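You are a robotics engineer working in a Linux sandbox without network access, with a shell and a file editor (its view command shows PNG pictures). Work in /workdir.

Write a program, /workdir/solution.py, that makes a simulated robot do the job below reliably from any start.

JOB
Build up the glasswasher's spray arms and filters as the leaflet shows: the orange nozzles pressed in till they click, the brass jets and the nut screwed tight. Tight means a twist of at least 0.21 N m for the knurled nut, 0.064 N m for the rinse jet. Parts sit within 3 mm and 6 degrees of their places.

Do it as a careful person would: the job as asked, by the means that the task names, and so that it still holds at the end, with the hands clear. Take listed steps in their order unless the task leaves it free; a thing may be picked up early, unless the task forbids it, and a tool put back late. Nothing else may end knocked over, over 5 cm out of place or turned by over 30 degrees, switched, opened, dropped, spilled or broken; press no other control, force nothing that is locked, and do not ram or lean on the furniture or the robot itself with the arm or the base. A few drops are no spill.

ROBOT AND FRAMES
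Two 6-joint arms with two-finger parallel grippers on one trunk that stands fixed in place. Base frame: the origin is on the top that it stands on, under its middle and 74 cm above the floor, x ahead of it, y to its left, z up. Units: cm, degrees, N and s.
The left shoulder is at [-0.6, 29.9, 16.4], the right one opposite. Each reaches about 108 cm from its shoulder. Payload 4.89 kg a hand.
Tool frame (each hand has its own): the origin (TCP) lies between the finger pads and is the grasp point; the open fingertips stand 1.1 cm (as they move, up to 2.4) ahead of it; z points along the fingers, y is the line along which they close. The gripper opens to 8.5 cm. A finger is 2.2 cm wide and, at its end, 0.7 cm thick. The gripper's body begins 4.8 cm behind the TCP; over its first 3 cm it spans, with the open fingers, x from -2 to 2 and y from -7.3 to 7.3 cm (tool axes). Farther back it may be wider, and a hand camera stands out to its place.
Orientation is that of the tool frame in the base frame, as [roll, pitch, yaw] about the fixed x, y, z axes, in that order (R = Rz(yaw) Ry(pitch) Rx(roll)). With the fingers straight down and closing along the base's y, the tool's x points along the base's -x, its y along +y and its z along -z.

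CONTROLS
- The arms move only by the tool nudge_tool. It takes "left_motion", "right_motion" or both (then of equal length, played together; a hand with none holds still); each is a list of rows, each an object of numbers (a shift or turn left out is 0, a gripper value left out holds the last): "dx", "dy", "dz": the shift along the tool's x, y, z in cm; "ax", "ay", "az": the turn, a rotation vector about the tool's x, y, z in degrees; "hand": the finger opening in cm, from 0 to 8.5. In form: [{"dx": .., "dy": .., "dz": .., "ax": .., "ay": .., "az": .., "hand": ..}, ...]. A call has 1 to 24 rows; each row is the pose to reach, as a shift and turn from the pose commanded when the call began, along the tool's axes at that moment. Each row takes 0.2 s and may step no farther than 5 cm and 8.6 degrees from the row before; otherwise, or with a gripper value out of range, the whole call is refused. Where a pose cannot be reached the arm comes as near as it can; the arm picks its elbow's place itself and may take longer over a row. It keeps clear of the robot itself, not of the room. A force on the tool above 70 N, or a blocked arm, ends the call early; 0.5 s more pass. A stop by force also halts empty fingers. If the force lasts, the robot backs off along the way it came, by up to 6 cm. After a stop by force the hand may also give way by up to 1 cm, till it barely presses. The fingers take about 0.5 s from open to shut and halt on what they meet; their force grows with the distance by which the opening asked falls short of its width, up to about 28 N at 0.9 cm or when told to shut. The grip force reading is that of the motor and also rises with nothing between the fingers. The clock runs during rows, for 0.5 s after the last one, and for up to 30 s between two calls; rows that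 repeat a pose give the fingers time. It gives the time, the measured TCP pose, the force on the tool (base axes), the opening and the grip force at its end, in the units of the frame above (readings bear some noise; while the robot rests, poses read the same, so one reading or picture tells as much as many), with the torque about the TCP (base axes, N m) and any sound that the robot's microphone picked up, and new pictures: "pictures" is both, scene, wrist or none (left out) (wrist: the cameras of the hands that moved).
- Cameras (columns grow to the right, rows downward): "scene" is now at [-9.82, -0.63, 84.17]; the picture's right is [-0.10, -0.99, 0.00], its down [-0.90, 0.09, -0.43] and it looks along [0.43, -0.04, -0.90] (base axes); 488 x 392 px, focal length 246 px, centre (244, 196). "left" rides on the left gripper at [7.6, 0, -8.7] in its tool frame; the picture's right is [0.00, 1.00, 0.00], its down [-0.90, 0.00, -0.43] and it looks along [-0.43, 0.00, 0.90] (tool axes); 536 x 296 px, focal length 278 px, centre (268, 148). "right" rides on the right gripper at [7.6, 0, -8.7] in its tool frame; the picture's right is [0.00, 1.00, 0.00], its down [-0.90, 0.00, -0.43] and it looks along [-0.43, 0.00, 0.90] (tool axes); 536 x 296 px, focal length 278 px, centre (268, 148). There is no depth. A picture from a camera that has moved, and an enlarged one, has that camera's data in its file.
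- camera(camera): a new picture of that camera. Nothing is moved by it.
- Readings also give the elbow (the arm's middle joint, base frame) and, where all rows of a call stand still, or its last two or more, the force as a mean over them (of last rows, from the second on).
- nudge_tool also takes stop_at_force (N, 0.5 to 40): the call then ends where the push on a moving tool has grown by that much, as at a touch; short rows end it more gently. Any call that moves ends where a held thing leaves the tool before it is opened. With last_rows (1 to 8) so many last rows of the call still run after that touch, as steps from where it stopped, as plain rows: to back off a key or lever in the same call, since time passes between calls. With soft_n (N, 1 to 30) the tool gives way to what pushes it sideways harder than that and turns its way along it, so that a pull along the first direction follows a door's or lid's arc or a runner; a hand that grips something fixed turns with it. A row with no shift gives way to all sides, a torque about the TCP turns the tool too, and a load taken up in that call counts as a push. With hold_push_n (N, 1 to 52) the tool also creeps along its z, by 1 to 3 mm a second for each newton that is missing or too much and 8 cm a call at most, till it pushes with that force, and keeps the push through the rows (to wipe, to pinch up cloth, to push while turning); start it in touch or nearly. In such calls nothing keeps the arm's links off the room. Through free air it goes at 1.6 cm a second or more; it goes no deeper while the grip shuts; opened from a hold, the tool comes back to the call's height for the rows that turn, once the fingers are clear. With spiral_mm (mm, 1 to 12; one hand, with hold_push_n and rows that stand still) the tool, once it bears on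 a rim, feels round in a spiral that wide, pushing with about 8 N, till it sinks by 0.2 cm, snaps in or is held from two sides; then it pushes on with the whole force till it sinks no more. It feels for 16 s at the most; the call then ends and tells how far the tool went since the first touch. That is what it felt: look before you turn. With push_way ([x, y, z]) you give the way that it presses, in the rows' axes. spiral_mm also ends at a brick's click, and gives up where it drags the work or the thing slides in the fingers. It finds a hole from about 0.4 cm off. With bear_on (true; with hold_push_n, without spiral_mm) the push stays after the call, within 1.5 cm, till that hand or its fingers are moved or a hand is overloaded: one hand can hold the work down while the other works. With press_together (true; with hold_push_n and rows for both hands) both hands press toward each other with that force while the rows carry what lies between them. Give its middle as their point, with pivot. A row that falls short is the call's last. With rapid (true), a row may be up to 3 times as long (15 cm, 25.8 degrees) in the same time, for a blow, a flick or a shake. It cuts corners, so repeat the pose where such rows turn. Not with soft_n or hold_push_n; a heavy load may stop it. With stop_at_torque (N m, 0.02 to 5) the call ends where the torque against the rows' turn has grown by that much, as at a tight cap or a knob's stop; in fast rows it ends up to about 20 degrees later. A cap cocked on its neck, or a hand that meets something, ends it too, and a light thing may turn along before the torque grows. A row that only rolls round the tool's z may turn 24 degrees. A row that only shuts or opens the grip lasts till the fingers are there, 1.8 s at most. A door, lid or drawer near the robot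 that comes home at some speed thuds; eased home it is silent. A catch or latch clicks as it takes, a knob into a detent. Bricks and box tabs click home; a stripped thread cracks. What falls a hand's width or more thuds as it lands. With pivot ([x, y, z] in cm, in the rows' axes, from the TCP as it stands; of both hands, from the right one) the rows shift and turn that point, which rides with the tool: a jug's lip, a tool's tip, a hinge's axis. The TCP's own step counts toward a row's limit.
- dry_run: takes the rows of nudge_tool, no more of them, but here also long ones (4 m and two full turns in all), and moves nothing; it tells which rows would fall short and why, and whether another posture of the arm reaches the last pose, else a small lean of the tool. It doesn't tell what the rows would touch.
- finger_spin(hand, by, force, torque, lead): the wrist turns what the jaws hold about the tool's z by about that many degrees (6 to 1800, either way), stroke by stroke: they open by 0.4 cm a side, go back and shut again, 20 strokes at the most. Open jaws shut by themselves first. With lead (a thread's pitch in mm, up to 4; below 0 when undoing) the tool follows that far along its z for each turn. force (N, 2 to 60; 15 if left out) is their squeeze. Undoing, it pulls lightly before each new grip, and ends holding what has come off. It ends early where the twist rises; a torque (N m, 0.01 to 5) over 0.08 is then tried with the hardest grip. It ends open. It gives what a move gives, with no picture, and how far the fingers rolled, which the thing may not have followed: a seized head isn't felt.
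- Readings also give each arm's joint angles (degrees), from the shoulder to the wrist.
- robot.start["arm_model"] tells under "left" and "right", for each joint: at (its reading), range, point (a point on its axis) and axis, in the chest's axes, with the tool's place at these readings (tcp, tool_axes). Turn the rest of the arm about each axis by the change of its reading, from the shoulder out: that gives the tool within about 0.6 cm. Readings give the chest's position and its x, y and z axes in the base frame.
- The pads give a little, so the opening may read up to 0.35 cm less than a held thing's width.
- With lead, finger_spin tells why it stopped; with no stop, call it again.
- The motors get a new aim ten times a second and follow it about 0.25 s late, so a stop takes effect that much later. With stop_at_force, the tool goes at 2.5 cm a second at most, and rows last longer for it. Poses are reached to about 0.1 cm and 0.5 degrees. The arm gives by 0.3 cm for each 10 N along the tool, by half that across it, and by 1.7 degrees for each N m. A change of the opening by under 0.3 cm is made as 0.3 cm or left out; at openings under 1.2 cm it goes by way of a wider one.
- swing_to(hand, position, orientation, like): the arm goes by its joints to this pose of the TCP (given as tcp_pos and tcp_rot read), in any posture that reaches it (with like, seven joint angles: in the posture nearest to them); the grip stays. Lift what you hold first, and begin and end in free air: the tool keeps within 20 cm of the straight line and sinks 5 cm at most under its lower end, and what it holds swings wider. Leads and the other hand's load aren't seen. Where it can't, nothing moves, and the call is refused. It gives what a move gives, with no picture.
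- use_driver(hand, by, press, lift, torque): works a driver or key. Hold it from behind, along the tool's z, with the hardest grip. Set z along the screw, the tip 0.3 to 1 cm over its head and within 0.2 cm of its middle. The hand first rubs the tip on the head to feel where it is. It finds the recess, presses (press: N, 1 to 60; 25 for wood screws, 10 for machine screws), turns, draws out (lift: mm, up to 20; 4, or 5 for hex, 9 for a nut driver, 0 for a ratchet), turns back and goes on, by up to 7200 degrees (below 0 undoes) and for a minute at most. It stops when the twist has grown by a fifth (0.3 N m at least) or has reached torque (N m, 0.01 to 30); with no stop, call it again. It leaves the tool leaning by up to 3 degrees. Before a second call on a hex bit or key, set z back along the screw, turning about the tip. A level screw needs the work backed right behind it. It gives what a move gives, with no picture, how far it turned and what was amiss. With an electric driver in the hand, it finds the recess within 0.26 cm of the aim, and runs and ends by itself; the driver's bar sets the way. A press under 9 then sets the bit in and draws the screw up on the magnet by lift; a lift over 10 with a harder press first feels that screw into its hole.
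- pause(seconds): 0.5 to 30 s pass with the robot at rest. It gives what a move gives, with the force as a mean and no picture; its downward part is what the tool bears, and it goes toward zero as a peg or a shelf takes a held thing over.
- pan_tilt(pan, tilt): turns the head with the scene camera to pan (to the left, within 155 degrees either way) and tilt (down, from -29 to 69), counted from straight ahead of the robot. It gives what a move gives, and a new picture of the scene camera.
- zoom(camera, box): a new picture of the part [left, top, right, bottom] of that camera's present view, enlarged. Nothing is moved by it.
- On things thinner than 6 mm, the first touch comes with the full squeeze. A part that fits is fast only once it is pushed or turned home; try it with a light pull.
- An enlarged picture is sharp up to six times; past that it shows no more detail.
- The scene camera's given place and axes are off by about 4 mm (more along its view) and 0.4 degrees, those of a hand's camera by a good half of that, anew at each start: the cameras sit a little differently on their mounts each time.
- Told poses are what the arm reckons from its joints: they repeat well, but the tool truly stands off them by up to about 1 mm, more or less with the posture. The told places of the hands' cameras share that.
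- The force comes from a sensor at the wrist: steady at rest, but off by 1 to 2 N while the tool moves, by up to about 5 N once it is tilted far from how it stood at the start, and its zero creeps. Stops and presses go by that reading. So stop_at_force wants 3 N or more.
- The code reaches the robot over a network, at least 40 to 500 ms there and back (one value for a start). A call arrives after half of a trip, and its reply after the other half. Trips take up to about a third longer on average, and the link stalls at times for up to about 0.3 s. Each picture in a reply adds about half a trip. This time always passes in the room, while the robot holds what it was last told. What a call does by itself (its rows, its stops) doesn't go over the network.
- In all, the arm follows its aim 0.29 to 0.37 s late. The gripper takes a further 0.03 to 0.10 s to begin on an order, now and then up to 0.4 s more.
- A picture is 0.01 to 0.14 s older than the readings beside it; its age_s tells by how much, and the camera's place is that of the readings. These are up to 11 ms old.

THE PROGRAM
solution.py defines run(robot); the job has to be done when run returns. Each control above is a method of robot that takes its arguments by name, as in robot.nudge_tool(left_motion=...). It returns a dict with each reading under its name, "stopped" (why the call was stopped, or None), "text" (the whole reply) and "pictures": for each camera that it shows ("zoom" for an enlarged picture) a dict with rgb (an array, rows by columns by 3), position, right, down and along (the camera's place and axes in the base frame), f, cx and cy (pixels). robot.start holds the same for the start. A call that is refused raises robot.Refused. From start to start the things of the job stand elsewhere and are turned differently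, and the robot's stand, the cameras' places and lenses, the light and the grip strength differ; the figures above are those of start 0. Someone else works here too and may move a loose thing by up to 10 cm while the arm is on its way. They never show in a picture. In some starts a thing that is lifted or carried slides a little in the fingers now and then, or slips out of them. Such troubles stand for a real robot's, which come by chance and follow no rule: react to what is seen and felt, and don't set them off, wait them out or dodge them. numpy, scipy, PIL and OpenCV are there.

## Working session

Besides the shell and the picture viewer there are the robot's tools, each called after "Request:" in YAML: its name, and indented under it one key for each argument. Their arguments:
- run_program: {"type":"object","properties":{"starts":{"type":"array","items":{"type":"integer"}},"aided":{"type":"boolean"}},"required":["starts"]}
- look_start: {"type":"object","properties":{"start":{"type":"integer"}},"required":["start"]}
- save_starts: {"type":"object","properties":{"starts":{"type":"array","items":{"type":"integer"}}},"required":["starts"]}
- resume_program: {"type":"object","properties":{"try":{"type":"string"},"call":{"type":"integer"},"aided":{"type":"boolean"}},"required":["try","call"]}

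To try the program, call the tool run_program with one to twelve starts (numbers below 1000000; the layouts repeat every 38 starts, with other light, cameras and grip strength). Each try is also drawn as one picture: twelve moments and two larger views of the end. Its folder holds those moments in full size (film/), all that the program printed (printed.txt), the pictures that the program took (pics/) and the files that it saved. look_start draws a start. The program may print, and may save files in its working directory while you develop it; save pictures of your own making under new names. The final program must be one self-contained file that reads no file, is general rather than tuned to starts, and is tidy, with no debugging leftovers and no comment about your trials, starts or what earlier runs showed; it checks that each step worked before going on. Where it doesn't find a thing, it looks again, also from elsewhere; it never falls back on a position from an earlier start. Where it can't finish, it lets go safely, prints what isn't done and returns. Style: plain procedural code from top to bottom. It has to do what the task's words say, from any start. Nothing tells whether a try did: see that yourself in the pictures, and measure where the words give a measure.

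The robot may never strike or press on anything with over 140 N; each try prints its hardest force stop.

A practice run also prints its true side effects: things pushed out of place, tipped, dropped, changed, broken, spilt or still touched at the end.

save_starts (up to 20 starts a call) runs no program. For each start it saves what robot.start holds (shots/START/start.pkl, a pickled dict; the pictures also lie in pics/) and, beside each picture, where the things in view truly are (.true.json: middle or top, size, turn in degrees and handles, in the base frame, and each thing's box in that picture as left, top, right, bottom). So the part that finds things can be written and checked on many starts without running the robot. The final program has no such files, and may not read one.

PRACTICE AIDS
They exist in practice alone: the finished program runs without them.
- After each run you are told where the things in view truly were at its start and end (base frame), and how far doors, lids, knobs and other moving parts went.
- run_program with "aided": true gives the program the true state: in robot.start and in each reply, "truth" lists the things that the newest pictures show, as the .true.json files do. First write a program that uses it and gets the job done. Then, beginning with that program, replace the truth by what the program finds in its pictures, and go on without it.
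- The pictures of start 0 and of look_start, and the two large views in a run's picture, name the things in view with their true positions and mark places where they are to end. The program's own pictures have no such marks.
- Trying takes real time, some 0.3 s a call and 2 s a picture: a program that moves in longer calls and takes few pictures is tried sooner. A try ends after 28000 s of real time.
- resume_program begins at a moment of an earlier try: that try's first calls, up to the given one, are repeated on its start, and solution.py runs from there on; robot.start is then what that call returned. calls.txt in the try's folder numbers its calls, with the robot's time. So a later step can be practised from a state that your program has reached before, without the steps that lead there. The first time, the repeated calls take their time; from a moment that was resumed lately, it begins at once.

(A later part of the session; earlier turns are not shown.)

```bash
cd /workdir; cat dev/p6_plan.py
```

```text
# ---------------------------------------------------------------- choosing grips

# kind -> half width, the heights between which it is gripped, and how low fingers may reach at its place
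GRIPS = {"overflow pipe": (1.2, 0.2, 8.8, 5.0), "filter cup": (2.4, 0.3, 3.8, 2.0), "fine sieve": (0.65, 0.8, 4.05, 3.05),
         "bearing ring": (2.1, 0, 1.0, 0.2), "wash arm": (1.5, 0, 2.4, 0.2), "wash nozzle": (0.8, 0, 1.22, 0.25),
         "spacer sleeve": (1.645, 0, 2.2, 0.4), "rinse arm": (1.2, 0, 2.0, 0.2), "thrust washer": (1.4, 0, 1.0, 0.2),
         "knurled nut": (1.56, 0.63, 1.82, 0.6), "rinse jet": (0.87, 0, 1.28, 0.25)}

# name -> what takes it, its pose there, and how far over that it meets the rim and is free to move sideways
SEATS = {"overflow pipe": ("plate", shift(*PIPE_SEAT, PLATE_TOP - 1.6), 1.6, 1.6),
         "filter cup": ("plate", shift(*CUP_SEAT, PLATE_TOP - 1.6), 1.6, 1.6),
         "fine sieve": ("filter cup", shift(z=0.4), 3.4, 3.4)}
for part, height, spin in (("bearing ring", HUB_TOP, 0), ("wash arm", 6.4, 90), ("spacer sleeve", 8.8, 0),
                           ("rinse arm", 11.0, 0), ("thrust washer", SQUARE_TOP, 0), ("knurled nut", 14.0, 0)):
    rim = SQUARE_TOP if height < SQUARE_TOP else THREAD_TOP
    SEATS[part] = "plate", shift(z=height) @ turn("z", spin), rim - height, THREAD_TOP - height
for part, arm, depth in (("wash nozzle", "wash arm", 0.9), ("rinse jet", "rinse arm", 0.5)):
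    for number, hole in enumerate(sorted(SHAPES[arm]["holes"], key=abs), 1):
        SEATS["%s %d" % (part, number)] = arm, shift(hole, 0, SHAPES[arm]["thick"]), depth, depth

# kind -> how far over its place it comes to bear before it is pressed or screwed home
PROUD = {"wash nozzle": 0.3, "knurled nut": 0.75, "rinse jet": 0.34}

# kind -> the twist to which it is screwed in, and the twist that it then has to withstand, in N m
THREADS = {"knurled nut": (0.3, 0.25), "rinse jet": (0.1, 0.085)}
PITCH = 0.125


def seat_of(name):
    return WORLD[SEATS[name][0]]["pose"] @ SEATS[name][1]


def grips(kind, tilt):
    """Places on a part for the middle of the fingertips' edge at one tilt of the tool, and how poor each is."""
    _, low, high, _ = GRIPS[kind]
    x, z = np.meshgrid(np.arange(-15, 16) / 10, np.arange(low - 1.5, high + 1.5, 0.05))
    edges = np.c_[x.ravel(), np.zeros(x.size), z.ravel()]
    wall = (np.linspace((0, 0, low), (0, 0, high), 40)[:, None] - edges) @ downward(0, tilt)[:3, :3]
    touch = ramp(np.abs(wall[..., 0]), 1.1, 0.7) * ramp(wall[..., 2], 0, -0.3) * ramp(wall[..., 2], -3.2, -2.9)
    span = touch.mean(0) * (high - low)
    centre = (wall * touch[..., None]).sum(0) / (touch.sum(0)[:, None] + 1e-6)
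    poor = (3 * ramp(span, min(high - low, 2.2), 0) + 0.4 * np.abs(centre[:, 0]) + 0.1 * np.abs(centre[:, 2] + 1)
            + 0.03 * np.abs(edges[:, 2] - (low + high) / 2))
    return edges[span > 0.3], poor[span > 0.3]


def lowest_corner(pose, edges, tilt, half_width):
    """How low the fingertips reach for each of these grips on a part at a pose."""
    rises = np.abs((pose @ downward(0, tilt))[2, :2])
    return carry(pose, edges)[:, 2] - rises @ (1.1, half_width + 1.0)


def ways_to_hold(name, lean):
    """Grips across a part that suit both where it lies and the lean at which it is to be set down.

    The lean is None for its place. Each way has a cost, the part's pose as gripped, the tool's pose on it,
    the width between the fingers and the part's pose as it is to rest.
    """
    kind, pose = WORLD[name]["kind"], WORLD[name]["pose"]
    half_width, _, _, lowest = GRIPS[kind]
    round_ = "tubes" in SHAPES[kind]
    if round_:
        pose = pose @ turn("z", heading(-pose[2, :2]))
    bottom = place_of(WORLD[name])[2] - carry(resting(kind, 0, lean_of(pose)), middle_of(kind))[2]
    steepest = 65 if lean is not None else 0 if kind in THREADS else 30
    for tilt in range(-170, 181, 10):
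        last_slant = abs(abs(tilt) - (lean or 0))
        if last_slant > steepest:
            continue
        edges, poor = grips(kind, tilt)
        rest = np.eye(4) if lean is None else resting(kind, 0, np.copysign(lean, tilt))
        suits = lowest_corner(rest, edges, tilt, half_width) > (lowest if lean is None else 0.2) - 0.01
        if lean is None and kind in THREADS:
            suits &= edges[:, 0] == 0
        for spin in range(0, 360, 15 if round_ else 180):
            spun = pose @ turn("z", spin)
            way = spun @ downward(0, tilt)
            slant = 180 - lean_of(way)
            if slant > 65:
                continue
            heights = lowest_corner(spun, edges, tilt, half_width) - bottom
            fitting = [np.where(suits & (heights > rise), poor, np.inf) for rise in (0.19, 0.6, 1.1, 1.5)]
            for best in {costs.argmin() for costs in fitting if costs.min() < np.inf}:
                cost = poor[best] + (slant / 50) ** 2 + (last_slant / (25 if lean is None else 50)) ** 2 + abs(way[2, 1])
                grip = shift(*edges[best]) @ downward(0, tilt) @ shift(z=-fingertip(2 * half_width))
                yield dict(cost=cost, pose=spun, grip=grip, width=2 * half_width, rest=rest)


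def ways_to_shift(name):
    """Grips from above on any two sides of a part, good enough to move it into the open as it lies."""
    kind, pose, middle = WORLD[name]["kind"], WORLD[name]["pose"], place_of(WORLD[name])
    points = carry(pose, part_balls(kind)[:, :3])
    foot = np.r_[middle[:2], points[:, 2].min()]
    low = max(0.25, middle[2] - foot[2] - 1.0)
    for yaw in range(0, 360, 15):
        across = (points - foot) @ downward(yaw)[:3, 1]
        oblique = abs(np.sin(2 * np.arcsin(np.clip(pose[:3, 2] @ downward(yaw)[:3, 1], -1, 1))))
        for tilt, aside, rise in itertools.product((0, -15, 15), (0, -0.45, 0.45, -0.85, 0.85), (0, 0.3)):
            edge = foot + (0, 0, low + rise + 1.1 * abs(np.sin(np.radians(tilt))))
            if np.ptp(across) < 7.2 and edge[2] < middle[2] - 0.15:
                tool = (shift(*edge) @ downward(yaw, tilt)
                        @ shift(aside, (across.min() + across.max()) / 2, -fingertip(np.ptp(across))))
                cost = 1.5 * oblique + np.ptp(across) / 2 + abs(tilt) / 15 + 2 * abs(aside) + 3 * rise
                yield dict(cost=cost, pose=pose, grip=inverse(pose) @ tool, width=np.ptp(across),
                           rest=shift(*-foot) @ pose)


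def ways_by_the_hub(name):
    """Grips along an arm, on the ends of its hub, to move it away from what it lies against."""
    shape = SHAPES[PARTS[name]]
    width = 2 * shape["solids"][1][1][0]
    for yaw, aside in itertools.product((90, 270), (0, -0.4, 0.4)):
        grip = shift(z=shape["thick"] + 0.12) @ downward(yaw) @ shift(aside, 0, -fingertip(width))
        yield dict(cost=2 * abs(aside), pose=WORLD[name]["pose"], grip=grip, width=width, rest=np.eye(4))


def awkwardness(hand, tool, width, spare, heights, pack):
    """How cramped the hand is as it opens and shuts at a pose, backs off and rises; infinite where it can't."""
    opened, shut = hand_balls(width + spare), hand_balls(width)
    checks = [(tool, opened), (tool, shut)] + [(tool @ shift(z=-back), opened) for back in (5, 2.5, 1)]
    checks += [(shift(z=height) @ tool, shut) for height in heights]
    bumps = sum(length(off[:3, 3]) < 0.35 and off[2, 2] > 0.99 and abs(off[1, 1]) > 0.98
                for off in (inverse(tool) @ pose for pose in BUMPED))
    if bumps > 1 or any(clearance(hand, pose, balls, pack) < 0.03 for pose, balls in checks):
        return np.inf
    q = joints_for(hand, tool)
    to_limits = np.minimum(q - JOINT_LOW, JOINT_HIGH - q)
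    balls = moved_balls(tool, opened)
    strays = np.array([(x * far, y * far, 0) for far in (0.3, 0.8) for x, y in ((1, 0), (0, 1), (-1, 0), (0, -1))])
    gaps = distances((balls[:, :3] + strays[:, None]).reshape(-1, 3), pack).reshape(len(strays), -1) - balls[:, 3]
    to_trunk = least_gap(balls, packed(upper_arm(hand, q) + upper_arm(OTHER[hand], PARKED)))
    return ((gaps.min(1) < 0) @ np.repeat((1.2, 0.3), 4) + abs(q[5]) / 300 + 2 * ramp(to_limits, 15, 0).sum()
            + 6 * ramp(to_trunk, 6, 0) + 3 * bumps)


def free_spots(name):
    """Level places with room round them to set a part down, as (cost, point), the best first."""
    kind, pack = WORLD[name]["kind"], obstacles("left", without=[name])
    size = {"overflow pipe": 5.0, "wash arm": 12.0, "rinse arm": 12.0}.get(kind, SHAPES[kind]["radius"] + 0.8)
    around = np.array([(np.cos(a), np.sin(a), 0) for a in np.arange(12) * np.pi / 6])
    if "holes" in SHAPES[kind]:
        footprint = np.array([(x, y, 0) for x in np.linspace(-size, size, 13) for y in (-2.2, 0, 2.2)])
    else:
        footprint = np.concatenate([around * far for far in np.linspace(0, size, 4)])
    surroundings = np.concatenate([around * far for far in (3.0, 4.0, 5.5)])
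    spots = []
    for x in np.arange(18.0, 45, 1.5):
        for y in np.arange(-42.0, 42, 1.5):
            spot = np.array([x, y, floor_at((x, y, 0))])
            gaps = distances(np.r_[footprint, surroundings] + spot + (0, 0, 0.5), pack)
            if spot[2] < PLATE_TOP and np.abs(gaps[:len(footprint)] - 0.5).max() < 0.1:
                cost = 0.15 * (gaps < 0.4).sum() + length(spot - place_of(WORLD[name])) / 40 + abs(x - 30) / 30
                spots.append((cost + unrest(name), spot))
    chosen = []
    for cost, spot in sorted(spots, key=lambda pair: pair[0]):
        if len(chosen) < 20 and all(length(spot - other) > 4 + len(chosen) / 4 for _, other in chosen):
            chosen.append((cost, spot))
    return chosen


def best_release(hand, name, way, spots, packs):
    """The least awkward pose for a held part on one of these spots, or with none at its place, as (cost, pose)."""
    kind = WORLD[name]["kind"]
    spins = range(0, 360, 15 if "tubes" in SHAPES[kind] else 180)
    if spots is None:
        free = SEATS[name][3]
        heights, goals = (free / 2, free, free + 3), [(0, seat_of(name) @ turn("z", spin)) for spin in spins]
    else:
        heights = (3,)
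        goals = [(cost, shift(*spot) @ turn("z", spin) @ way["rest"]) for cost, spot in spots for spin in spins]
    best = (np.inf, None)
    for cost, pose in goals:
        if cost < best[0]:
            cost += awkwardness(hand, pose @ way["grip"], way["width"], 0.5, heights, packs[hand]) + unrest(name)
        for degrees in (-12, 12) if spots is None and kind == "wash nozzle" and cost < best[0] else ():
            turned = pose @ turn("z", degrees) @ way["grip"]
            cost += 5 * (clearance(hand, turned, hand_balls(way["width"]), packs[hand]) < 0.03)
        if cost < best[0] and abs(lean_of(pose) - 90) < 35:
            next_grip = shift(*carry(pose, middle_of(kind))) @ downward(heading(-pose[:3, 2]), 30) @ shift(z=-2.5)
            cost += min(awkwardness(either, next_grip, 2 * GRIPS[kind][0], 1.2, (), packs[either]) for either in SIDE)
        if cost < best[0]:
            best = cost, pose
    return best


def best_move(name, ways, spots, packs):
    """The cheapest of these ways, completed by the hand, the fingers' spare opening and the part's goal; or None."""
    best, releases = dict(cost=np.inf), {}
    for way, hand in itertools.product(sorted(ways, key=lambda one: one["cost"]), SIDE):
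        for spare, penalty in ((1.2, 0), (0.6, 1)):
            cost = way["cost"] + penalty + unrest(name)
            if cost < best["cost"]:
                cost += awkwardness(hand, way["pose"] @ way["grip"], way["width"], spare, (3,), packs[hand])
            if cost < best["cost"]:
                key = hand, way["grip"].round(2).tobytes()
                if key not in releases:
                    releases[key] = best_release(hand, name, way, spots, packs)
                if cost + releases[key][0] < best["cost"]:
                    best = dict(way, cost=cost + releases[key][0], hand=hand, spare=spare, goal=releases[key][1],
                                final=spots is None)
    return best if "hand" in best else None


def plan_move(name, to_place):
    """How to take a part to its place, or else a step nearer: upright, on its side or just into the open."""
    choices = [ways_to_hold(name, None)] * to_place + [ways_to_hold(name, 0)]
    if "holes" in SHAPES[PARTS[name]]:
        choices.append(ways_by_the_hub(name))
    else:
        choices += [ways_to_hold(name, 115)] * int(lean_of(WORLD[name]["pose"]) > 125) + [ways_to_shift(name)]
    choices, spots = [list(ways) for ways in choices], free_spots(name)
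    for margin in (3.0, 1.5, 0.3):
        packs = {hand: obstacles(hand, without=[name], margin=margin) for hand in SIDE}
        for step, ways in enumerate(choices):
            move = best_move(name, ways, None if to_place and step == 0 else spots, packs)
            if move:
                return move
    return None
```

```bash
cd /workdir; sed -n 1,330p dev/p7_job.py
```

```text
# ---------------------------------------------------------------- looking closely

def reseat():
    for name in SEATS:
        if name in SEATED:
            WORLD[name] = dict(kind=PARTS[name], pose=seat_of(name) @ SEATED[name])


def over_its_place(name, pose, within):
    return SEATS[name][0] in ("plate", *SEATED) and length((pose - seat_of(name))[:2, 3]) < within


def calibrate_hand(robot, hand):
    """Find how a hand's camera sits on its mount, from the plate seen all round; gives the plate's pose."""
    point, views = carry(WORLD["plate"]["pose"], (0, 0, 7)), []
    for yaw, tilt in ((-150, 0), (-90, 10), (-30, -25), (0, 15), (30, 0), (90, -10), (150, 0)):
        tool = looking_at(point, yaw + 10 * unrest("plate"), tilt, 26)
        if clearance(hand, tool, hand_balls(8.5), obstacles(hand)) > 1:
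            travel(robot, hand, tool)
            views.append(close_up(robot, hand, point, 12))
    if len(views) < 3:
        raise Setback("there is no room to look at the plate")
    plate = dict(kind="plate", pose=fit(views, "plate", WORLD["plate"]["pose"], [0.6, 0.6, 0, 0, 0, 1], 1.5)[0])
    calibrate(views, [(plate, [0.5, 0.5, 0.03, 0.03, 0.03, 1])])
    if fit(views, "plate", plate["pose"], [0.1, 0.1, 0, 0, 0, 0.1], 0)[1] < 0.4:
        raise Setback("the pictures of the plate don't agree")
    return plate["pose"]


def first_survey(robot):
    """Find the board, the leaflet and the plate, correct all three cameras on the plate, and find the parts."""
    LENS.clear()
    view = overview(robot)
    SURVEYS[:] = [view]
    find_board(view)
    find_leaflet(view)
    find_plate(view)
    left, right = (calibrate_hand(robot, hand) for hand in SIDE)
    if length(left[:3, 3] - right[:3, 3]) > 0.5:
        raise Setback("the two hands don't agree on where the plate is")
    WORLD["plate"]["pose"] = left @ from_twist(to_twist(inverse(left) @ right) / 2)
    calibrate([view], [(WORLD["plate"], [0.01] * 6), (WORLD["board"], [1, 1, 0.03, 0.03, 0.03, 1])])
    find_leaflet(view)
    assign(view, list(PARTS))


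def survey_again(robot):
    """Find the plate and the loose parts anew, but for one just measured; hidden ones are taken to have stayed."""
    view = overview(robot)
    SURVEYS[1:] = [view]
    pose, match = best_fit([view], "plate", WORLD["plate"]["pose"], [0.4, 0.4, 0, 0, 0, 1], 1.0, solids_of(SEATED))
    log("survey plate", rd(to_twist(inverse(WORLD["plate"]["pose"]) @ pose)), rd(match))  #D
    if match < 0.5:
        find_plate(view)
    elif length(pose[:3, 3] - WORLD["plate"]["pose"][:3, 3]) > 0.3:
        WORLD["plate"]["pose"] = pose
    reseat()
    loose = [name for name in PARTS if name not in SEATED and not WORLD.get(name, {}).pop("measured", False)]
    before = [WORLD[name] for name in loose if name in WORLD]
    before = [thing for thing in before if credit(view, thing["kind"], place_of(thing)[None])[0]]
    view["expected"] = KDTree(np.vstack([changes(view, SURVEYS[0]), *map(place_of, before)])[:, :2])
    if loose:
        assign(view, loose)
    for thing in before:
        missing = [name for name in loose if name not in WORLD and PARTS[name] == thing["kind"]]
        if missing and all(length(place_of(thing) - place_of(WORLD[name])) > 1.3 for name in PARTS if name in WORLD):
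            WORLD[missing[0]] = thing
    log("survey", {n: rd(place_of(WORLD[n]), 1) + [rd(WORLD[n].get("match", 0))] if n in WORLD else None for n in loose})  #D


def search(robot, name):
    """Take a known part of the same kind, or else look for it in odd poses, and then with the hands' cameras."""
    for other in PARTS:
        if PARTS[other] == PARTS[name] and other in WORLD and other not in SEATED:
            WORLD[name] = WORLD.pop(other)
            return
    REFUTED.clear()
    for pose in hunches(SURVEYS[-1], name)[:6]:
        WORLD[name] = dict(kind=PARTS[name], pose=pose)
        log("hunch")  #D
        if confirmed(robot, name):
            return
    points = np.array([(x, y, floor_at((x, y, 0))) for x in range(-2, 59, 14) for y in range(-45, 46, 15)], float)
    for point in sorted(points, key=lambda one: length(one - WORLD["plate"]["pose"][:3, 3])):
        for view in list(look_round(robot, point, 11, 27)):
            assign(view, [name], (point, 11))
            if name in WORLD and confirmed(robot, name):
                return
    raise Setback("the %s is nowhere to be seen" % PARTS[name])


def confirmed(robot, name):
    """Whether a close look finds a part where it is taken to be; if not, that place is forgotten."""
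    try:
        locate(robot, name)
    except Setback:
        del WORLD[name]
    return name in WORLD


def locate(robot, name, hand=None):
    """Measure a loose part from two sides, if possible with this hand."""
    kind, point = PARTS[name], place_of(WORLD[name])
    views = list(look_round(robot, point, size_of(kind) + 1.2, 18 + size_of(kind) / 2, name, hand))
    if not views:
        raise Setback("there is no room to look at the %s" % kind)
    pose, match = measure(views, name)
    if not over_its_place(name, pose, 0.5):
        match *= elbow_room(kind, pose, [other for other in (*SEATED, *ARMS) if other in WORLD and other != name])
    log("located", name, rd(carry(pose, middle_of(kind))), rd(lean_of(pose)), rd(match))  #D
    if match < 0.7: keep("loc_%04d" % READ["clock"], dict(views=views, name=name, world=WORLD, lens=LENS))  #D
    WORLD[name]["measured"] = match > 0.7
    if match < (0.55 if kind in HUES else 0.65):
        REFUTED.append((kind, point))
        raise Setback("the %s is not where it was" % kind)
    WORLD[name]["pose"] = pose


def look_again(robot, hand, name):
    """A part's pose as the hand sees it from where it is, unless something stands before it."""
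    thing = WORLD[name]
    kind, pose, point = thing["kind"], thing["pose"], place_of(thing)
    thing["measured"] = False
    view, blockers = close_up(robot, hand, point, size_of(kind) + 0.8), neighbours(name, point)
    if len(seen_edges(view, kind, pose, blockers)[0]) < 0.45 * len(seen_edges(view, kind, pose)[0]):
        log("again hidden")  #D
        return pose
    spread = on_the_level(pose, 0.2, 1.0 if "holes" in SHAPES[kind] else 3.0)
    pose, match = best_fit([view], kind, pose, spread + np.r_[[0.02] * 3, 0.3, 0.3, 0], 0.5, blockers)
    log("again", rd(to_twist(inverse(thing["pose"]) @ pose)), rd(match))  #D
    if match < 0.5:
        raise Setback("the %s has moved" % kind)
    return pose


def check_hold(robot, hand):
    """Measure how the held part sits in the fingers; tells whether it was plainly seen."""
    name, in_hand = HELD[hand]
    kind, pose = PARTS[name], tool_now(hand) @ in_hand
    view = close_up(robot, hand, carry(pose, middle_of(kind)), min(size_of(kind), 6.0) + 0.8)
    for slack in (1, 2.5):
        spread = [0.3 * slack, 0.12, 0.2 * slack, 1, 5 * slack, 0.5 * ("holes" in SHAPES[kind])]
        seen, match = best_fit([view], kind, pose, spread, 0.7 * slack)
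        log("hold", rd(to_twist(inverse(pose) @ seen)), rd(match))  #D
        if match > 0.55:
            HELD[hand] = name, inverse(tool_now(hand)) @ seen
            return True
    return False


def refit(views, name, point, spread, reach):
    """Fit the plate, or a part on it, anew."""
    thing, blockers = WORLD[name], neighbours(name, point, 16)
    for hand, (held, in_hand) in HELD.items():
        blockers += placed(SHAPES[PARTS[held]]["solids"], tool_now(hand) @ in_hand)
    pose, match = best_fit(views, thing["kind"], thing["pose"], spread, reach, blockers)
    log("refit", name, rd(carry(pose @ inverse(thing["pose"]), point) - point, 3), rd(to_twist(inverse(thing["pose"]) @ pose)[3:]), rd(match))  #D
    if match < 0.45:
        raise Setback("the %s is not where it was" % thing["kind"])
    thing["pose"] = pose
    if "holes" in SHAPES[thing["kind"]]:
        SEATED[name] = turn("z", heading((inverse(seat_of(name)) @ pose)[:3, 0]))


def check_seat(robot, hand, name):
    """Measure the thing that takes a part: first as a whole, then close round the part's place."""
    carrier, _, rim, _ = SEATS[name]
    mouth = (0, 0, rim + SHAPES[PARTS[name]]["low"])
    point = carry(seat_of(name), mouth)
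    view = close_up(robot, hand, point, 12)
    refit([view], "plate", point, [0.4, 0.4, 0, 0, 0, 0.5], 1.0)
    reseat()
    loose = carrier != "plate"
    if loose:
        refit([view], carrier, point, [0.15, 0.15, 0.05, 0.5, 0.5, 1.5], 0.6)
    point = carry(seat_of(name), mouth)
    view = close_up(robot, hand, point, 3.2)
    refit([view], carrier, point, [0.15, 0.15, 0.02 * loose, 0.1 * loose, 0.1 * loose, 0.1], 0.35)


def seen_in_place(robot, hand, name):
    """Whether the hand's camera shows a part where it is taken to sit."""
    kind, pose, point = PARTS[name], WORLD[name]["pose"], place_of(WORLD[name])
    view = close_up(robot, hand, point, min(size_of(kind), 6.0) + 1.0)
    spread = [0.15, 0.15, 0.05, 1, 1, 1.0 * ("holes" in SHAPES[kind])]
    seen, match = best_fit([view], kind, pose, spread, 0.4, neighbours(name, point))
    off = to_twist(inverse(pose) @ seen)
    log("in place?", name, rd(off), rd(match))  #D
    return match > 0.5 and length(off[:3]) < 0.4 and length(off[3:]) < 5


# ---------------------------------------------------------------- picking up and setting down

def close_on(robot, hand, tool, width, kind):
    """Feel the last bit of the way to a grip, and shut the fingers."""
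    slide(robot, hand, tool @ shift(z=-2.5), 1.5)
    if feel_toward(robot, hand, tool, 5, 0.25) or length((tool_now(hand) - tool)[:3, 3]) > 0.35:
        log("  short by", rd(to_twist(inverse(tool) @ tool_now(hand))), READ[hand + "_wrist_force"])  #D
        BUMPED.append(tool)
        raise Setback("the fingers did not get round the %s" % kind)
    set_fingers(robot, hand, width - 1.5)
    if not grips_something(hand):
        raise Setback("the fingers missed the %s" % kind)


def lift_clear(robot, hand):
    """Raise the held part straight up, off the spindle or out of a recess if it is there."""
    name, in_hand = HELD[hand]
    pose, rise = tool_now(hand) @ in_hand, 3.0
    if over_its_place(name, pose, 2.5):
        rise = max(rise, SEATS[name][3] + 2 - (pose - seat_of(name))[2, 3])
    if feel_toward(robot, hand, shift(z=rise) @ AIM[hand], 18, 0.45):
        let_go(robot, hand)
        raise Setback("the %s is held fast" % PARTS[name])


def pick_up(robot, name, move):
    hand, width = move["hand"], move["width"]
    log("PLAN", name, hand, "final" if move["final"] else rd(move["goal"][:3, 3]), "lean", rd(lean_of(move["goal"]), 0), "slant", rd(180 - lean_of(move["pose"] @ move["grip"]), 0), rd(180 - lean_of(move["goal"] @ move["grip"]), 0), "spare", move["spare"], "cost", rd(move["cost"]))  #D
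    set_fingers(robot, hand, width + move["spare"])
    travel(robot, hand, move["pose"] @ move["grip"] @ shift(z=-5))
    WORLD[name]["pose"] = look_again(robot, hand, name) @ inverse(WORLD[name]["pose"]) @ move["pose"]
    close_on(robot, hand, WORLD[name]["pose"] @ move["grip"], width, PARTS[name])
    HELD[hand] = name, inverse(move["grip"])
    lift_clear(robot, hand)


def let_go(robot, hand):
    name, in_hand = HELD.pop(hand)
    WORLD[name]["pose"] = tool_now(hand) @ in_hand
    set_fingers(robot, hand, opening_now(hand) + 0.7)
    slide(robot, hand, AIM[hand] @ shift(z=-5), 0.5)


def set_down(robot, hand, goal):
    travel(robot, hand, shift(z=3) @ goal @ inverse(HELD[hand][1]))
    planned = goal @ inverse(HELD[hand][1])
    if lean_of(goal) < 1:
        check_hold(robot, hand)
    tool = goal @ inverse(HELD[hand][1])
    if angle(tool[:3, 2], planned[:3, 2]) > 12:
        tool = planned
    slide(robot, hand, shift(z=2.5) @ tool, 0.8)
    if not feel_toward(robot, hand, shift(z=0.5) @ tool, 4, 0.2):
        feel_toward(robot, hand, shift(z=-0.5) @ tool, 3, 0.06)
    log("set down", rd(tool_now(hand)[2, 3] - tool[2, 3]))  #D
    let_go(robot, hand)


def make_room(robot, name):
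    """Move the nearest loose part that can be gripped away from one that can't."""
    point = place_of(WORLD[name])
    gaps = {other: distances(point[None], packed(solids_of([other])))[0]
            for other in PARTS if other in WORLD and other != name and other not in SEATED}
    for other in sorted(gaps, key=lambda one: gaps[one] + 2 * unrest(name)):
        if gaps[other] < 9:
            locate(robot, other)
            move = plan_move(other, False)
            if move:
                pick_up(robot, other, move)
                return set_down(robot, move["hand"], move["goal"])
    raise Setback("there is no room to grip the %s" % PARTS[name])


# ---------------------------------------------------------------- putting a part in its place

def beside(hand, name, tool):
    """A free pose near one over a part's place, from which the camera sees that place past the fingers."""
    balls, pack = carried_balls(hand, opening_now(hand)), obstacles(hand)
    level = turn("z", heading(tool[:3, 1]) - 90)
    offsets = [(2.5, y, 2.5) for y in (4.5, -4.5)] * ("holes" in SHAPES[PARTS[name]])
    offsets = offsets or [(size_of(PARTS[name]) / 2 + 0.5, y, z) for z in (2.5, 4, 6) for y in (0, 2, -2)]
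    options = [shift(*carry(level, offset)) @ tool for offset in offsets]
    return max(options, key=lambda pose: min(1.0, clearance(hand, pose, balls, pack)) + unrest(name) / 4)


def touch_down(robot, hand, name, tool, force):
    """Lower a held part till the push has grown by a force; gives how far it then is over its place."""
    rim = SEATS[name][2]
    for low, step in ((rim + 0.3, 0.2), (rim - 0.6, 0.06), (0.3, 0.25), (-0.8, 0.06)):
        drop = AIM[hand][2, 3] - tool[2, 3] - low
        if drop > 0.15 and feel_toward(robot, hand, shift(z=-drop) @ AIM[hand], force, step):
            break
    log("  at", rd(tool_now(hand)[:3, 3] - tool[:3, 3], 3), READ[hand + "_wrist_force"])  #D
    return tool_now(hand)[2, 3] - tool[2, 3]


def drop_in(robot, hand, name, tool):
    """Lower a loosely fitting part into its place, feeling round where it sticks; tells whether it got there."""
    height, felt_round = np.inf, False
    for _ in range(8):
        before, height = height, touch_down(robot, hand, name, tool, 6)
        if height < 0.25:
            return height > -0.6
        if before - height < 0.1:
            if felt_round:
                break
            felt_round = True
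            send(robot, hand, [AIM[hand]] * 2, hold_push_n=8, spiral_mm=3, push_way=(-AIM[hand][2, :3]).tolist())
    return False


def work_in(robot, hand, name, tool):
    """Work a nozzle into its hole with small turns, and only then press it hard; tells whether it went in."""
    start, in_hand, snaps, rest = AIM[hand], HELD[hand][1], len(HEARD), READ[hand + "_wrist_force"][2]
    inside = 0.6 - 0.035 * abs(SEATS[name][1][0, 3])  # the arm rocks, the more the farther out it is pressed
    trail = []  #D
    for depth in np.arange(0.3, 2.6, 0.15):
        turns = [in_hand @ turn("z", degrees) @ inverse(in_hand) for degrees in (6, 12, 6, 0, -6, -12, -6, 0, 0, 0)]
        send(robot, hand, [shift(z=-depth) @ start @ one for one in turns])
        height, push = tool_now(hand)[2, 3] - tool[2, 3], READ[hand + "_wrist_force"][2] - rest
        trail.append("%.2f:%.0f" % (height, push))  #D
        if len(HEARD) > snaps or push > (24 if height < inside else 7):
            break
    log("  worked", *trail, "snap" * (len(HEARD) > snaps))  #D
    slide(robot, hand, shift(z=0.1) @ tool_now(hand))
    return len(HEARD) > snaps or -0.3 < height < inside


def start_thread(robot, hand, name, tool):
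    """Set a screwed part on its thread, if need be with a turn back and forth; a light pull tells whether it took."""
    in_hand = HELD[hand][1]
    for wiggle in ((), (0, 6, 12, 18, 12, 6, 0, -6, -12, -18, -18)):
        height = touch_down(robot, hand, name, tool, 3)
        if height > PROUD[PARTS[name]] + 0.25:
            break
        if wiggle:
            send(robot, hand, [shift(z=-0.13) @ AIM[hand] @ in_hand @ turn("z", a) @ inverse(in_hand) for a in wiggle])
```

```bash
cd /workdir; sed -n 331,620p dev/p7_job.py; cat dev/p8_run.py; cat dev/dbg.py
```

```text
            log("  wiggled", rd(tool_now(hand)[2, 3] - tool[2, 3]), READ[hand + "_wrist_force"])  #D
        stopped = feel_toward(robot, hand, shift(z=0.6) @ AIM[hand], 4, 0.06)
        log("  thread taken", stopped, len(wiggle), rd(tool_now(hand)[2, 3] - tool[2, 3] - height), READ[hand + "_wrist_force"])  #D
        if stopped and tool_now(hand)[2, 3] - tool[2, 3] < height + 0.25:
            return True
    return False


def insert(robot, hand, goal):
    """Bring the held part into its place; a nozzle is pressed in and a thread is started before it is let go."""
    name, snaps = HELD[hand][0], len(HEARD)
    kind, free, spin = PARTS[name], SEATS[name][3], inverse(seat_of(name)) @ goal
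    put_in = start_thread if kind in THREADS else work_in if kind in PROUD else drop_in
    for attempt in range(6):
        travel(robot, hand, beside(hand, name, shift(z=free) @ seat_of(name) @ spin @ inverse(HELD[hand][1])))
        if not check_hold(robot, hand):
            raise Setback("the %s is askew in the fingers" % kind)
        check_seat(robot, hand, name)
        aside = carry(turn("z", 137 * attempt), (0.04 * min(attempt, 3), 0, 0))
        tool = shift(*aside) @ seat_of(name) @ spin @ inverse(HELD[hand][1])
        if clearance(hand, shift(z=0.3) @ tool, hand_balls(opening_now(hand)), obstacles(hand)) < -0.1:
            raise Setback("the %s has slid too far in the fingers" % kind)
        slide(robot, hand, shift(z=free + 2) @ tool, 1.5)
        slide(robot, hand, shift(z=free + 0.8) @ tool, 1.0)
        send(robot, hand, line(AIM[hand], shift(z=free + 0.3) @ tool, 0.2) + [shift(z=free + 0.3) @ tool])
        if kind in PROUD:
            line_up(robot, hand, AIM[hand], carry(HELD[hand][1], (0, 0, SHAPES[kind]["low"])))
        if put_in(robot, hand, name, tool):
            break
        lift_clear(robot, hand)
    else:
        raise Setback("the %s won't go in" % kind)
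    SEATED[name] = shift(z=0 if kind == "wash nozzle" and len(HEARD) > snaps else PROUD.get(kind, 0))
    let_go(robot, hand)
    reseat()
    if not seen_in_place(robot, hand, name):
        del SEATED[name]
        raise Setback("the %s is not seen in its place" % kind)


def press_till_snap(robot, hand):
    """Press down in small steps till a snap is heard or the push is firm; tells whether it snapped."""
    start, snaps, rest = AIM[hand], len(HEARD), READ[hand + "_wrist_force"][2]
    for depth in np.arange(0.3, 1.9, 0.15):
        send(robot, hand, [shift(z=-depth) @ start] * 2)
        if len(HEARD) > snaps or READ[hand + "_wrist_force"][2] - rest > 24:
            break
    log("  pressed", rd(depth), rd(tool_now(hand)[:3, 3] - start[:3, 3]), READ[hand + "_wrist_force"], len(HEARD) - snaps)  #D
    slide(robot, hand, shift(z=0.1) @ tool_now(hand))
    return len(HEARD) > snaps


# ---------------------------------------------------------------- making parts fast

def come_over(robot, name, tips, width, sweep_=0):
    """Bring the better placed hand over a point for its fingertips, with room to turn; gives the hand and its goal."""
    options = []
    for hand, yaw in itertools.product(SIDE, range(0, 360, 15 if "tubes" in SHAPES[PARTS[name]] else 180)):
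        tool, pack = tips @ downward(yaw) @ shift(z=-fingertip(width)), obstacles(hand, without=[name])
        cost = awkwardness(hand, tool, width, 1.6, (), pack) + unrest(name) + length(tool[:3, 3] - AIM[hand][:3, 3]) / 50
        if cost < np.inf:
            turned = [tool @ turn("z", a) for a in np.linspace(-sweep_, sweep_, 9)]
            cost += sum(clearance(hand, pose, hand_balls(width + 1.6), pack) < 0.03 for pose in turned)
            options.append((cost, hand, tool))
    if not options:
        raise Setback("there is no room over the %s" % PARTS[name])
    _, hand, tool = min(options, key=lambda option: option[0])
    set_fingers(robot, hand, width + 1.6)
    travel(robot, hand, tool @ shift(z=-5))
    return hand, tool


def press_home(robot, name):
    """Press on a nozzle with shut fingertips till it snaps in or is felt to be home."""
    hand, tool = come_over(robot, name, seat_of(name) @ shift(z=SHAPES[PARTS[name]]["high"]), 0)
    tool = shift(*(look_again(robot, hand, name) - WORLD[name]["pose"])[:2, 3]) @ tool
    set_fingers(robot, hand, 0)
    slide(robot, hand, shift(z=1.5) @ tool, 1.5)
    touched = feel_toward(robot, hand, shift(z=-0.6) @ tool, 4, 0.08)
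    home = touched and (press_till_snap(robot, hand) or tool_now(hand)[2, 3] - tool[2, 3] < 0.15)
    log("  press home", touched, home, rd(tool_now(hand)[2, 3] - tool[2, 3]))  #D
    slide(robot, hand, shift(z=5) @ tool, 1.0)
    if not home:
        raise Setback("a nozzle did not click in")
    SEATED[name] = shift()


def withstands(robot, hand, twist):
    """Grip what lies between the fingers and twist it by degrees; tells whether it holds against that twist."""
    start, width, rest = AIM[hand], opening_now(hand), READ[hand + "_wrist_torque"][2]
    set_fingers(robot, hand, 0)
    for degrees in np.arange(1.0, 24, 1.0):
        send(robot, hand, [start @ turn("z", degrees)] * 3)
        reached = READ[hand + "_wrist_torque"][2] - rest
        if reached >= twist:
            break
    log("  twist", degrees, rd(reached), "rest", rest)  #D
    set_fingers(robot, hand, width)
    return reached >= twist


def screw_home(robot, name):
    """Screw a started part in till the twist rises, and check its depth and that it is tight."""
    kind, half_width, lowest = PARTS[name], GRIPS[PARTS[name]][0], GRIPS[PARTS[name]][3]
    hand, tool = come_over(robot, name, seat_of(name) @ shift(z=lowest), 2 * half_width, 100)
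    tool = shift(*(look_again(robot, hand, name) - WORLD[name]["pose"])[:2, 3]) @ tool
    height = SEATED[name][2, 3]
    slide(robot, hand, shift(z=height + 2) @ tool, 1.5)
    if feel_toward(robot, hand, shift(z=height) @ tool, 5, 0.25):
        raise Setback("the fingers met something on the way to the %s" % kind)
    down = height == 0
    for _ in range(7):
        if down and withstands(robot, hand, THREADS[kind][1]):
            SEATED[name] = shift()
            return slide(robot, hand, AIM[hand] @ shift(z=-5), 1.0)
        turns = np.clip(height / PITCH + 1, 1, 5)
        reply = note(robot.finger_spin(hand=hand, by=float(360 * turns), lead=10 * PITCH, torque=THREADS[kind][0]))
        resync(hand)
        height = AIM[hand][2, 3] - tool[2, 3]
        log("  spun", rd(AIM[hand][:3, 3] - tool[:3, 3]), rd(joints_now(hand)[5]), READ[hand + "_wrist_force"])  #D
        SEATED[name], down = shift(z=max(0, height)), reply["stopped"] and height < 0.6 * PROUD[kind]
        if height < 0:
            slide(robot, hand, shift(z=-height) @ AIM[hand])
    raise Setback("the %s did not come tight" % kind)


def straighten(robot, name):
    """Pinch an arm near its end, so that it turns within its play to where the leaflet shows it."""
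    end = max((8.15, -8.15), key=lambda x: -carry(seat_of(name), (x, 0, 0))[0])
    width = 2 * GRIPS[PARTS[name]][0]
    hand, tool = come_over(robot, name, seat_of(name) @ shift(end, 0, 0.3), width)
    close_on(robot, hand, tool, width, PARTS[name])
    set_fingers(robot, hand, width + 1.6)
    slide(robot, hand, AIM[hand] @ shift(z=-5), 1.0)


# ---------------------------------------------------------------- the job

def height_in_place(name):
    """How far over its place a part sits, if it is in it; else None."""
    off = inverse(seat_of(name)) @ WORLD[name]["pose"]
    turned = "holes" in SHAPES[PARTS[name]] and abs(off[1, 0]) > 0.1
    if length(off[:2, 3]) < 0.4 and lean_of(off) < 5 and off[2, 3] < PROUD.get(PARTS[name], 0) + 0.25 and not turned:
        return max(0.01, off[2, 3]) if PARTS[name] in PROUD else 0.0
    return None


def bring(robot, name):
    """Make one move that brings a part nearer to its place."""
    if name not in WORLD:
        search(robot, name)
    move = plan_move(name, True)
    locate(robot, name, move and move["hand"])
    if height_in_place(name) is not None:
        SEATED[name] = shift(z=height_in_place(name))
        return reseat()
    move = plan_move(name, True)
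    if not move:
        return make_room(robot, name)
    pick_up(robot, name, move)
    (insert if move["final"] else set_down)(robot, move["hand"], move["goal"])


def fit_part(robot, name):
    for _ in range(6):
        if name not in SEATED:
            bring(robot, name)
    if name not in SEATED:
        raise Setback("the %s could not be brought to its place" % PARTS[name])
    if PARTS[name] in THREADS:
        screw_home(robot, name)
    elif SEATED[name][2, 3]:
        press_home(robot, name)
    reseat()
    DONE.add(name)
    checkpoint(name)  #D


def free_hands(robot):
    """After a setback, set down what is still held and draw both hands back."""
    for hand in SIDE:
        if hand in HELD and not grips_something(hand):
            name, in_hand = HELD.pop(hand)
            WORLD[name]["pose"] = AIM[hand] @ in_hand
            if not over_its_place(name, WORLD[name]["pose"], 2):
                del WORLD[name]
        if hand in HELD:
            name, in_hand = HELD[hand]
            lift_clear(robot, hand)
            pose = WORLD[name]["pose"]
            foot = np.r_[pose[:2, 3], carry(pose, part_balls(PARTS[name])[:, :3])[:, 2].min()]
            rest = shift(*-foot) @ pose if "tubes" in SHAPES[PARTS[name]] else np.eye(4)
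            way = dict(grip=inverse(in_hand), width=opening_now(hand), rest=rest)
            goal = best_release(hand, name, way, free_spots(name), {one: obstacles(one) for one in SIDE})[1]
            set_down(robot, hand, pose if goal is None else goal)
        elif AIM[hand][2, 3] < 25:
            if grips_something(hand):
                set_fingers(robot, hand, opening_now(hand) + 0.7)
            back = AIM[hand] @ shift(z=-4)
            feel_toward(robot, hand, back if joints_for(hand, back) is not None else shift(z=4) @ AIM[hand], 15, 0.45)


def recover(robot, name):
    """Free the hands and find everything anew; a part last had near its place is first looked for there."""
    free_hands(robot)
    near = name in WORLD and name in PARTS and name not in SEATED and over_its_place(name, WORLD[name]["pose"], 2)
    survey_again(robot)
    if near:
        elsewhere = WORLD.get(name)
        for height in (PROUD.get(PARTS[name], 0), SEATS[name][2]):
            WORLD[name] = dict(kind=PARTS[name], pose=seat_of(name) @ shift(z=height))
            if confirmed(robot, name):
                return
        if elsewhere:
            WORLD[name] = elsewhere


def persist(robot, name, step, *arguments):
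    """Do a step, putting things in order and trying afresh after each setback; tells whether it was done."""
    upset = False
    for _ in range(12):
        try:
            if upset:
                recover(robot, name) if "plate" in WORLD and name != "plate" else free_hands(robot)
                upset = False
            step(robot, *arguments)
            return True
        except (Setback, robot.Refused) as setback:
            print("%s: %s" % (name, setback))
            log("SETBACK", name, setback)  #D
            TRIES[name], upset = TRIES.get(name, 0) + 1, True
    return False


def arms_askew(robot):
    """Measure the plate and both arms anew; gives the arms that stand turned from their places."""
    point = carry(WORLD["plate"]["pose"], (0, 0, 8))
    views = list(look_round(robot, point, 14, 28))
    refit(views, "plate", point, [0.4, 0.4, 0, 0, 0, 0.5], 1.0)
    reseat()
    for arm in ARMS:
        refit(views, arm, point, [0.15, 0.15, 0.05, 0.5, 0.5, 1.5], 0.6)
    reseat()
    log("arms", [rd(heading(SEATED[arm][:3, 0])) for arm in ARMS])  #D
    return [arm for arm in ARMS if abs(heading(SEATED[arm][:3, 0])) > 1.0]


def review(robot):
    """Look over the finished work: set the arms straight, and note which parts are not seen in their places."""
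    for _ in range(3):
        askew = arms_askew(robot)
        if not askew:
            break
        for arm in askew:
            straighten(robot, arm)
    screw_home(robot, "knurled nut")
    unseen = [name for name in PARTS if name not in COVERED]
    for view in look_round(robot, carry(WORLD["plate"]["pose"], (0, 0, 8)), 14, 28):
        unseen = [name for name in unseen if not seen_in_place(robot, view["camera"], name)]
    for name in unseen:
        views = look_round(robot, place_of(WORLD[name]), 3, 22, name)
        if not any(seen_in_place(robot, view["camera"], name) for view in views):
            del SEATED[name]
            DONE.remove(name)


def begin(robot):
    note(robot.start)
    for hand in SIDE:
        FIRST[hand] = as_view(robot.start["pictures"][hand], hand)
        AIM[hand], ASKED[hand] = tool_now(hand), opening_now(hand)
        slide(robot, hand, shift(z=max(0, 45 - AIM[hand][2, 3])) @ AIM[hand])


def finish(robot):
    free_hands(robot)
    for hand in SIDE:
        park(robot, hand)


COVERED = ("bearing ring", "spacer sleeve", "thrust washer")
ORDER = (["overflow pipe", "filter cup", "fine sieve", "bearing ring", "wash arm"]
         + ["wash nozzle %d" % i for i in range(1, 7)] + ["spacer sleeve", "rinse arm", "thrust washer", "knurled nut"]
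         + ["rinse jet %d" % i for i in range(1, 5)])


def run(robot):
    robot = Counted(robot)  #D
    begin(robot)
    going, checked = persist(robot, "plate", first_survey), False
    checkpoint("survey")  #D
    for _ in range(3):
        for name in ORDER:
            going = going and (name in DONE or persist(robot, name, fit_part, name))
        checked = going = going and persist(robot, "review", review)
        if not going or len(DONE) == len(ORDER):
            break
    persist(robot, "plate", finish)
    missing = [name for name in ORDER if name not in DONE] + ["the last check"] * (not checked)
    print("Not done: " + ", ".join(missing) if missing else "All parts are in their places.")
    log("END", missing, TRIES)  #D
import builtins, pickle, time, json
def log(*a):
    builtins.print('[%.0f]'%READ.get('clock',0),*a,file=open('log.txt','a'))
def rd(x,n=2): return np.round(np.asarray(x,float),n).tolist()
def trace(hand,poses,opening,options,reply):
    ex=[l for l in extra(reply) if 'the commanded pose now lies' not in l]
    if ex or (reply['stopped'] and 'as much as was asked' not in reply['stopped']): log('   send',hand,len(poses),opening,options,'|',(reply['stopped'] or '')[:90],ex)
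def keep(name,obj):
    def small(o):
        if isinstance(o,dict): return {k:(np.clip(v,0,255).astype('u1') if k=='rgb' and o.get('camera')!='scene' else v.astype('f2') if k=='rgb' else small(v)) for k,v in o.items() if k not in('cache',)}
        if isinstance(o,list): return [small(v) for v in o]
        return o
    pickle.dump(small(obj),open(name+'.pkl','wb'))
STATE=None; CALLS=[0]; TRUTH={}
class Counted:
    def __init__(s,r): s.r=r; s.start=r.start; s.Refused=r.Refused
    def __getattr__(s,n):
        def call(**k):
            CALLS[0]+=1; out=getattr(s.r,n)(**k)
            if 'truth' in out: TRUTH['now']=out['truth']
            if n in('finger_spin',): log('   ',n,k,extra(out))
            return out
        return call
def extra(reply): return [l for l in reply['text'].split('\n') if not l.startswith(('left_','right_','chest','head','clock','left joints','right joints'))]
def checkpoint(tag):
    log('== CHECKPOINT',CALLS[0],tag)
    wide={h:dict(v,rgb=np.zeros(v['rgb'].shape[:2]+(0,),'f4'),cache={}) for h,v in FIRST.items() if h!='scene'}
    if tag=='survey': pass
    pickle.dump(dict(WORLD=WORLD,LENS=LENS,AIM=AIM,HELD=HELD,TRIES=TRIES,SEATED=SEATED,DONE=DONE,ASKED=ASKED,wide=wide,calls=CALLS[0],READ={k:v for k,v in READ.items() if k.startswith(('left','right'))}),open('state_%d.pkl'%CALLS[0],'wb'))
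def restore(robot):
    if STATE is None: return False
    import base64; S=pickle.loads(base64.b64decode(STATE))
    if isinstance(S['SEATED'],set): S['DONE']=set(S['SEATED']); S['SEATED']={n:shift() for n in S['SEATED']}; S['ASKED']={h:0. if h in S['HELD'] else 8.5 for h in SIDE}
    for k in('WORLD','LENS','AIM','HELD','TRIES','READ','SEATED','DONE','ASKED'): globals()[k].update(S[k])
    note(robot.start); FIRST.update(S['wide']); CALLS[0]=S['calls']; return True
def truth_of(kind,near):
    T=[t for t in TRUTH.get('now',[]) if t['name']==kind]
    if not T: return None
    t=min(T,key=lambda t:length(t['centre']-near)); return t['centre'],t['tilt'],t['yaw']
def keepfit(views,kind,pose,spread,reach,blockers,best):
    if best[1]<.7 and 'clock' in READ: keep('fit_%04d'%READ['clock'],dict(views=views,kind=kind,pose=pose,spread=spread,reach=reach,blockers=blockers,best=best[0],lens=LENS))
```

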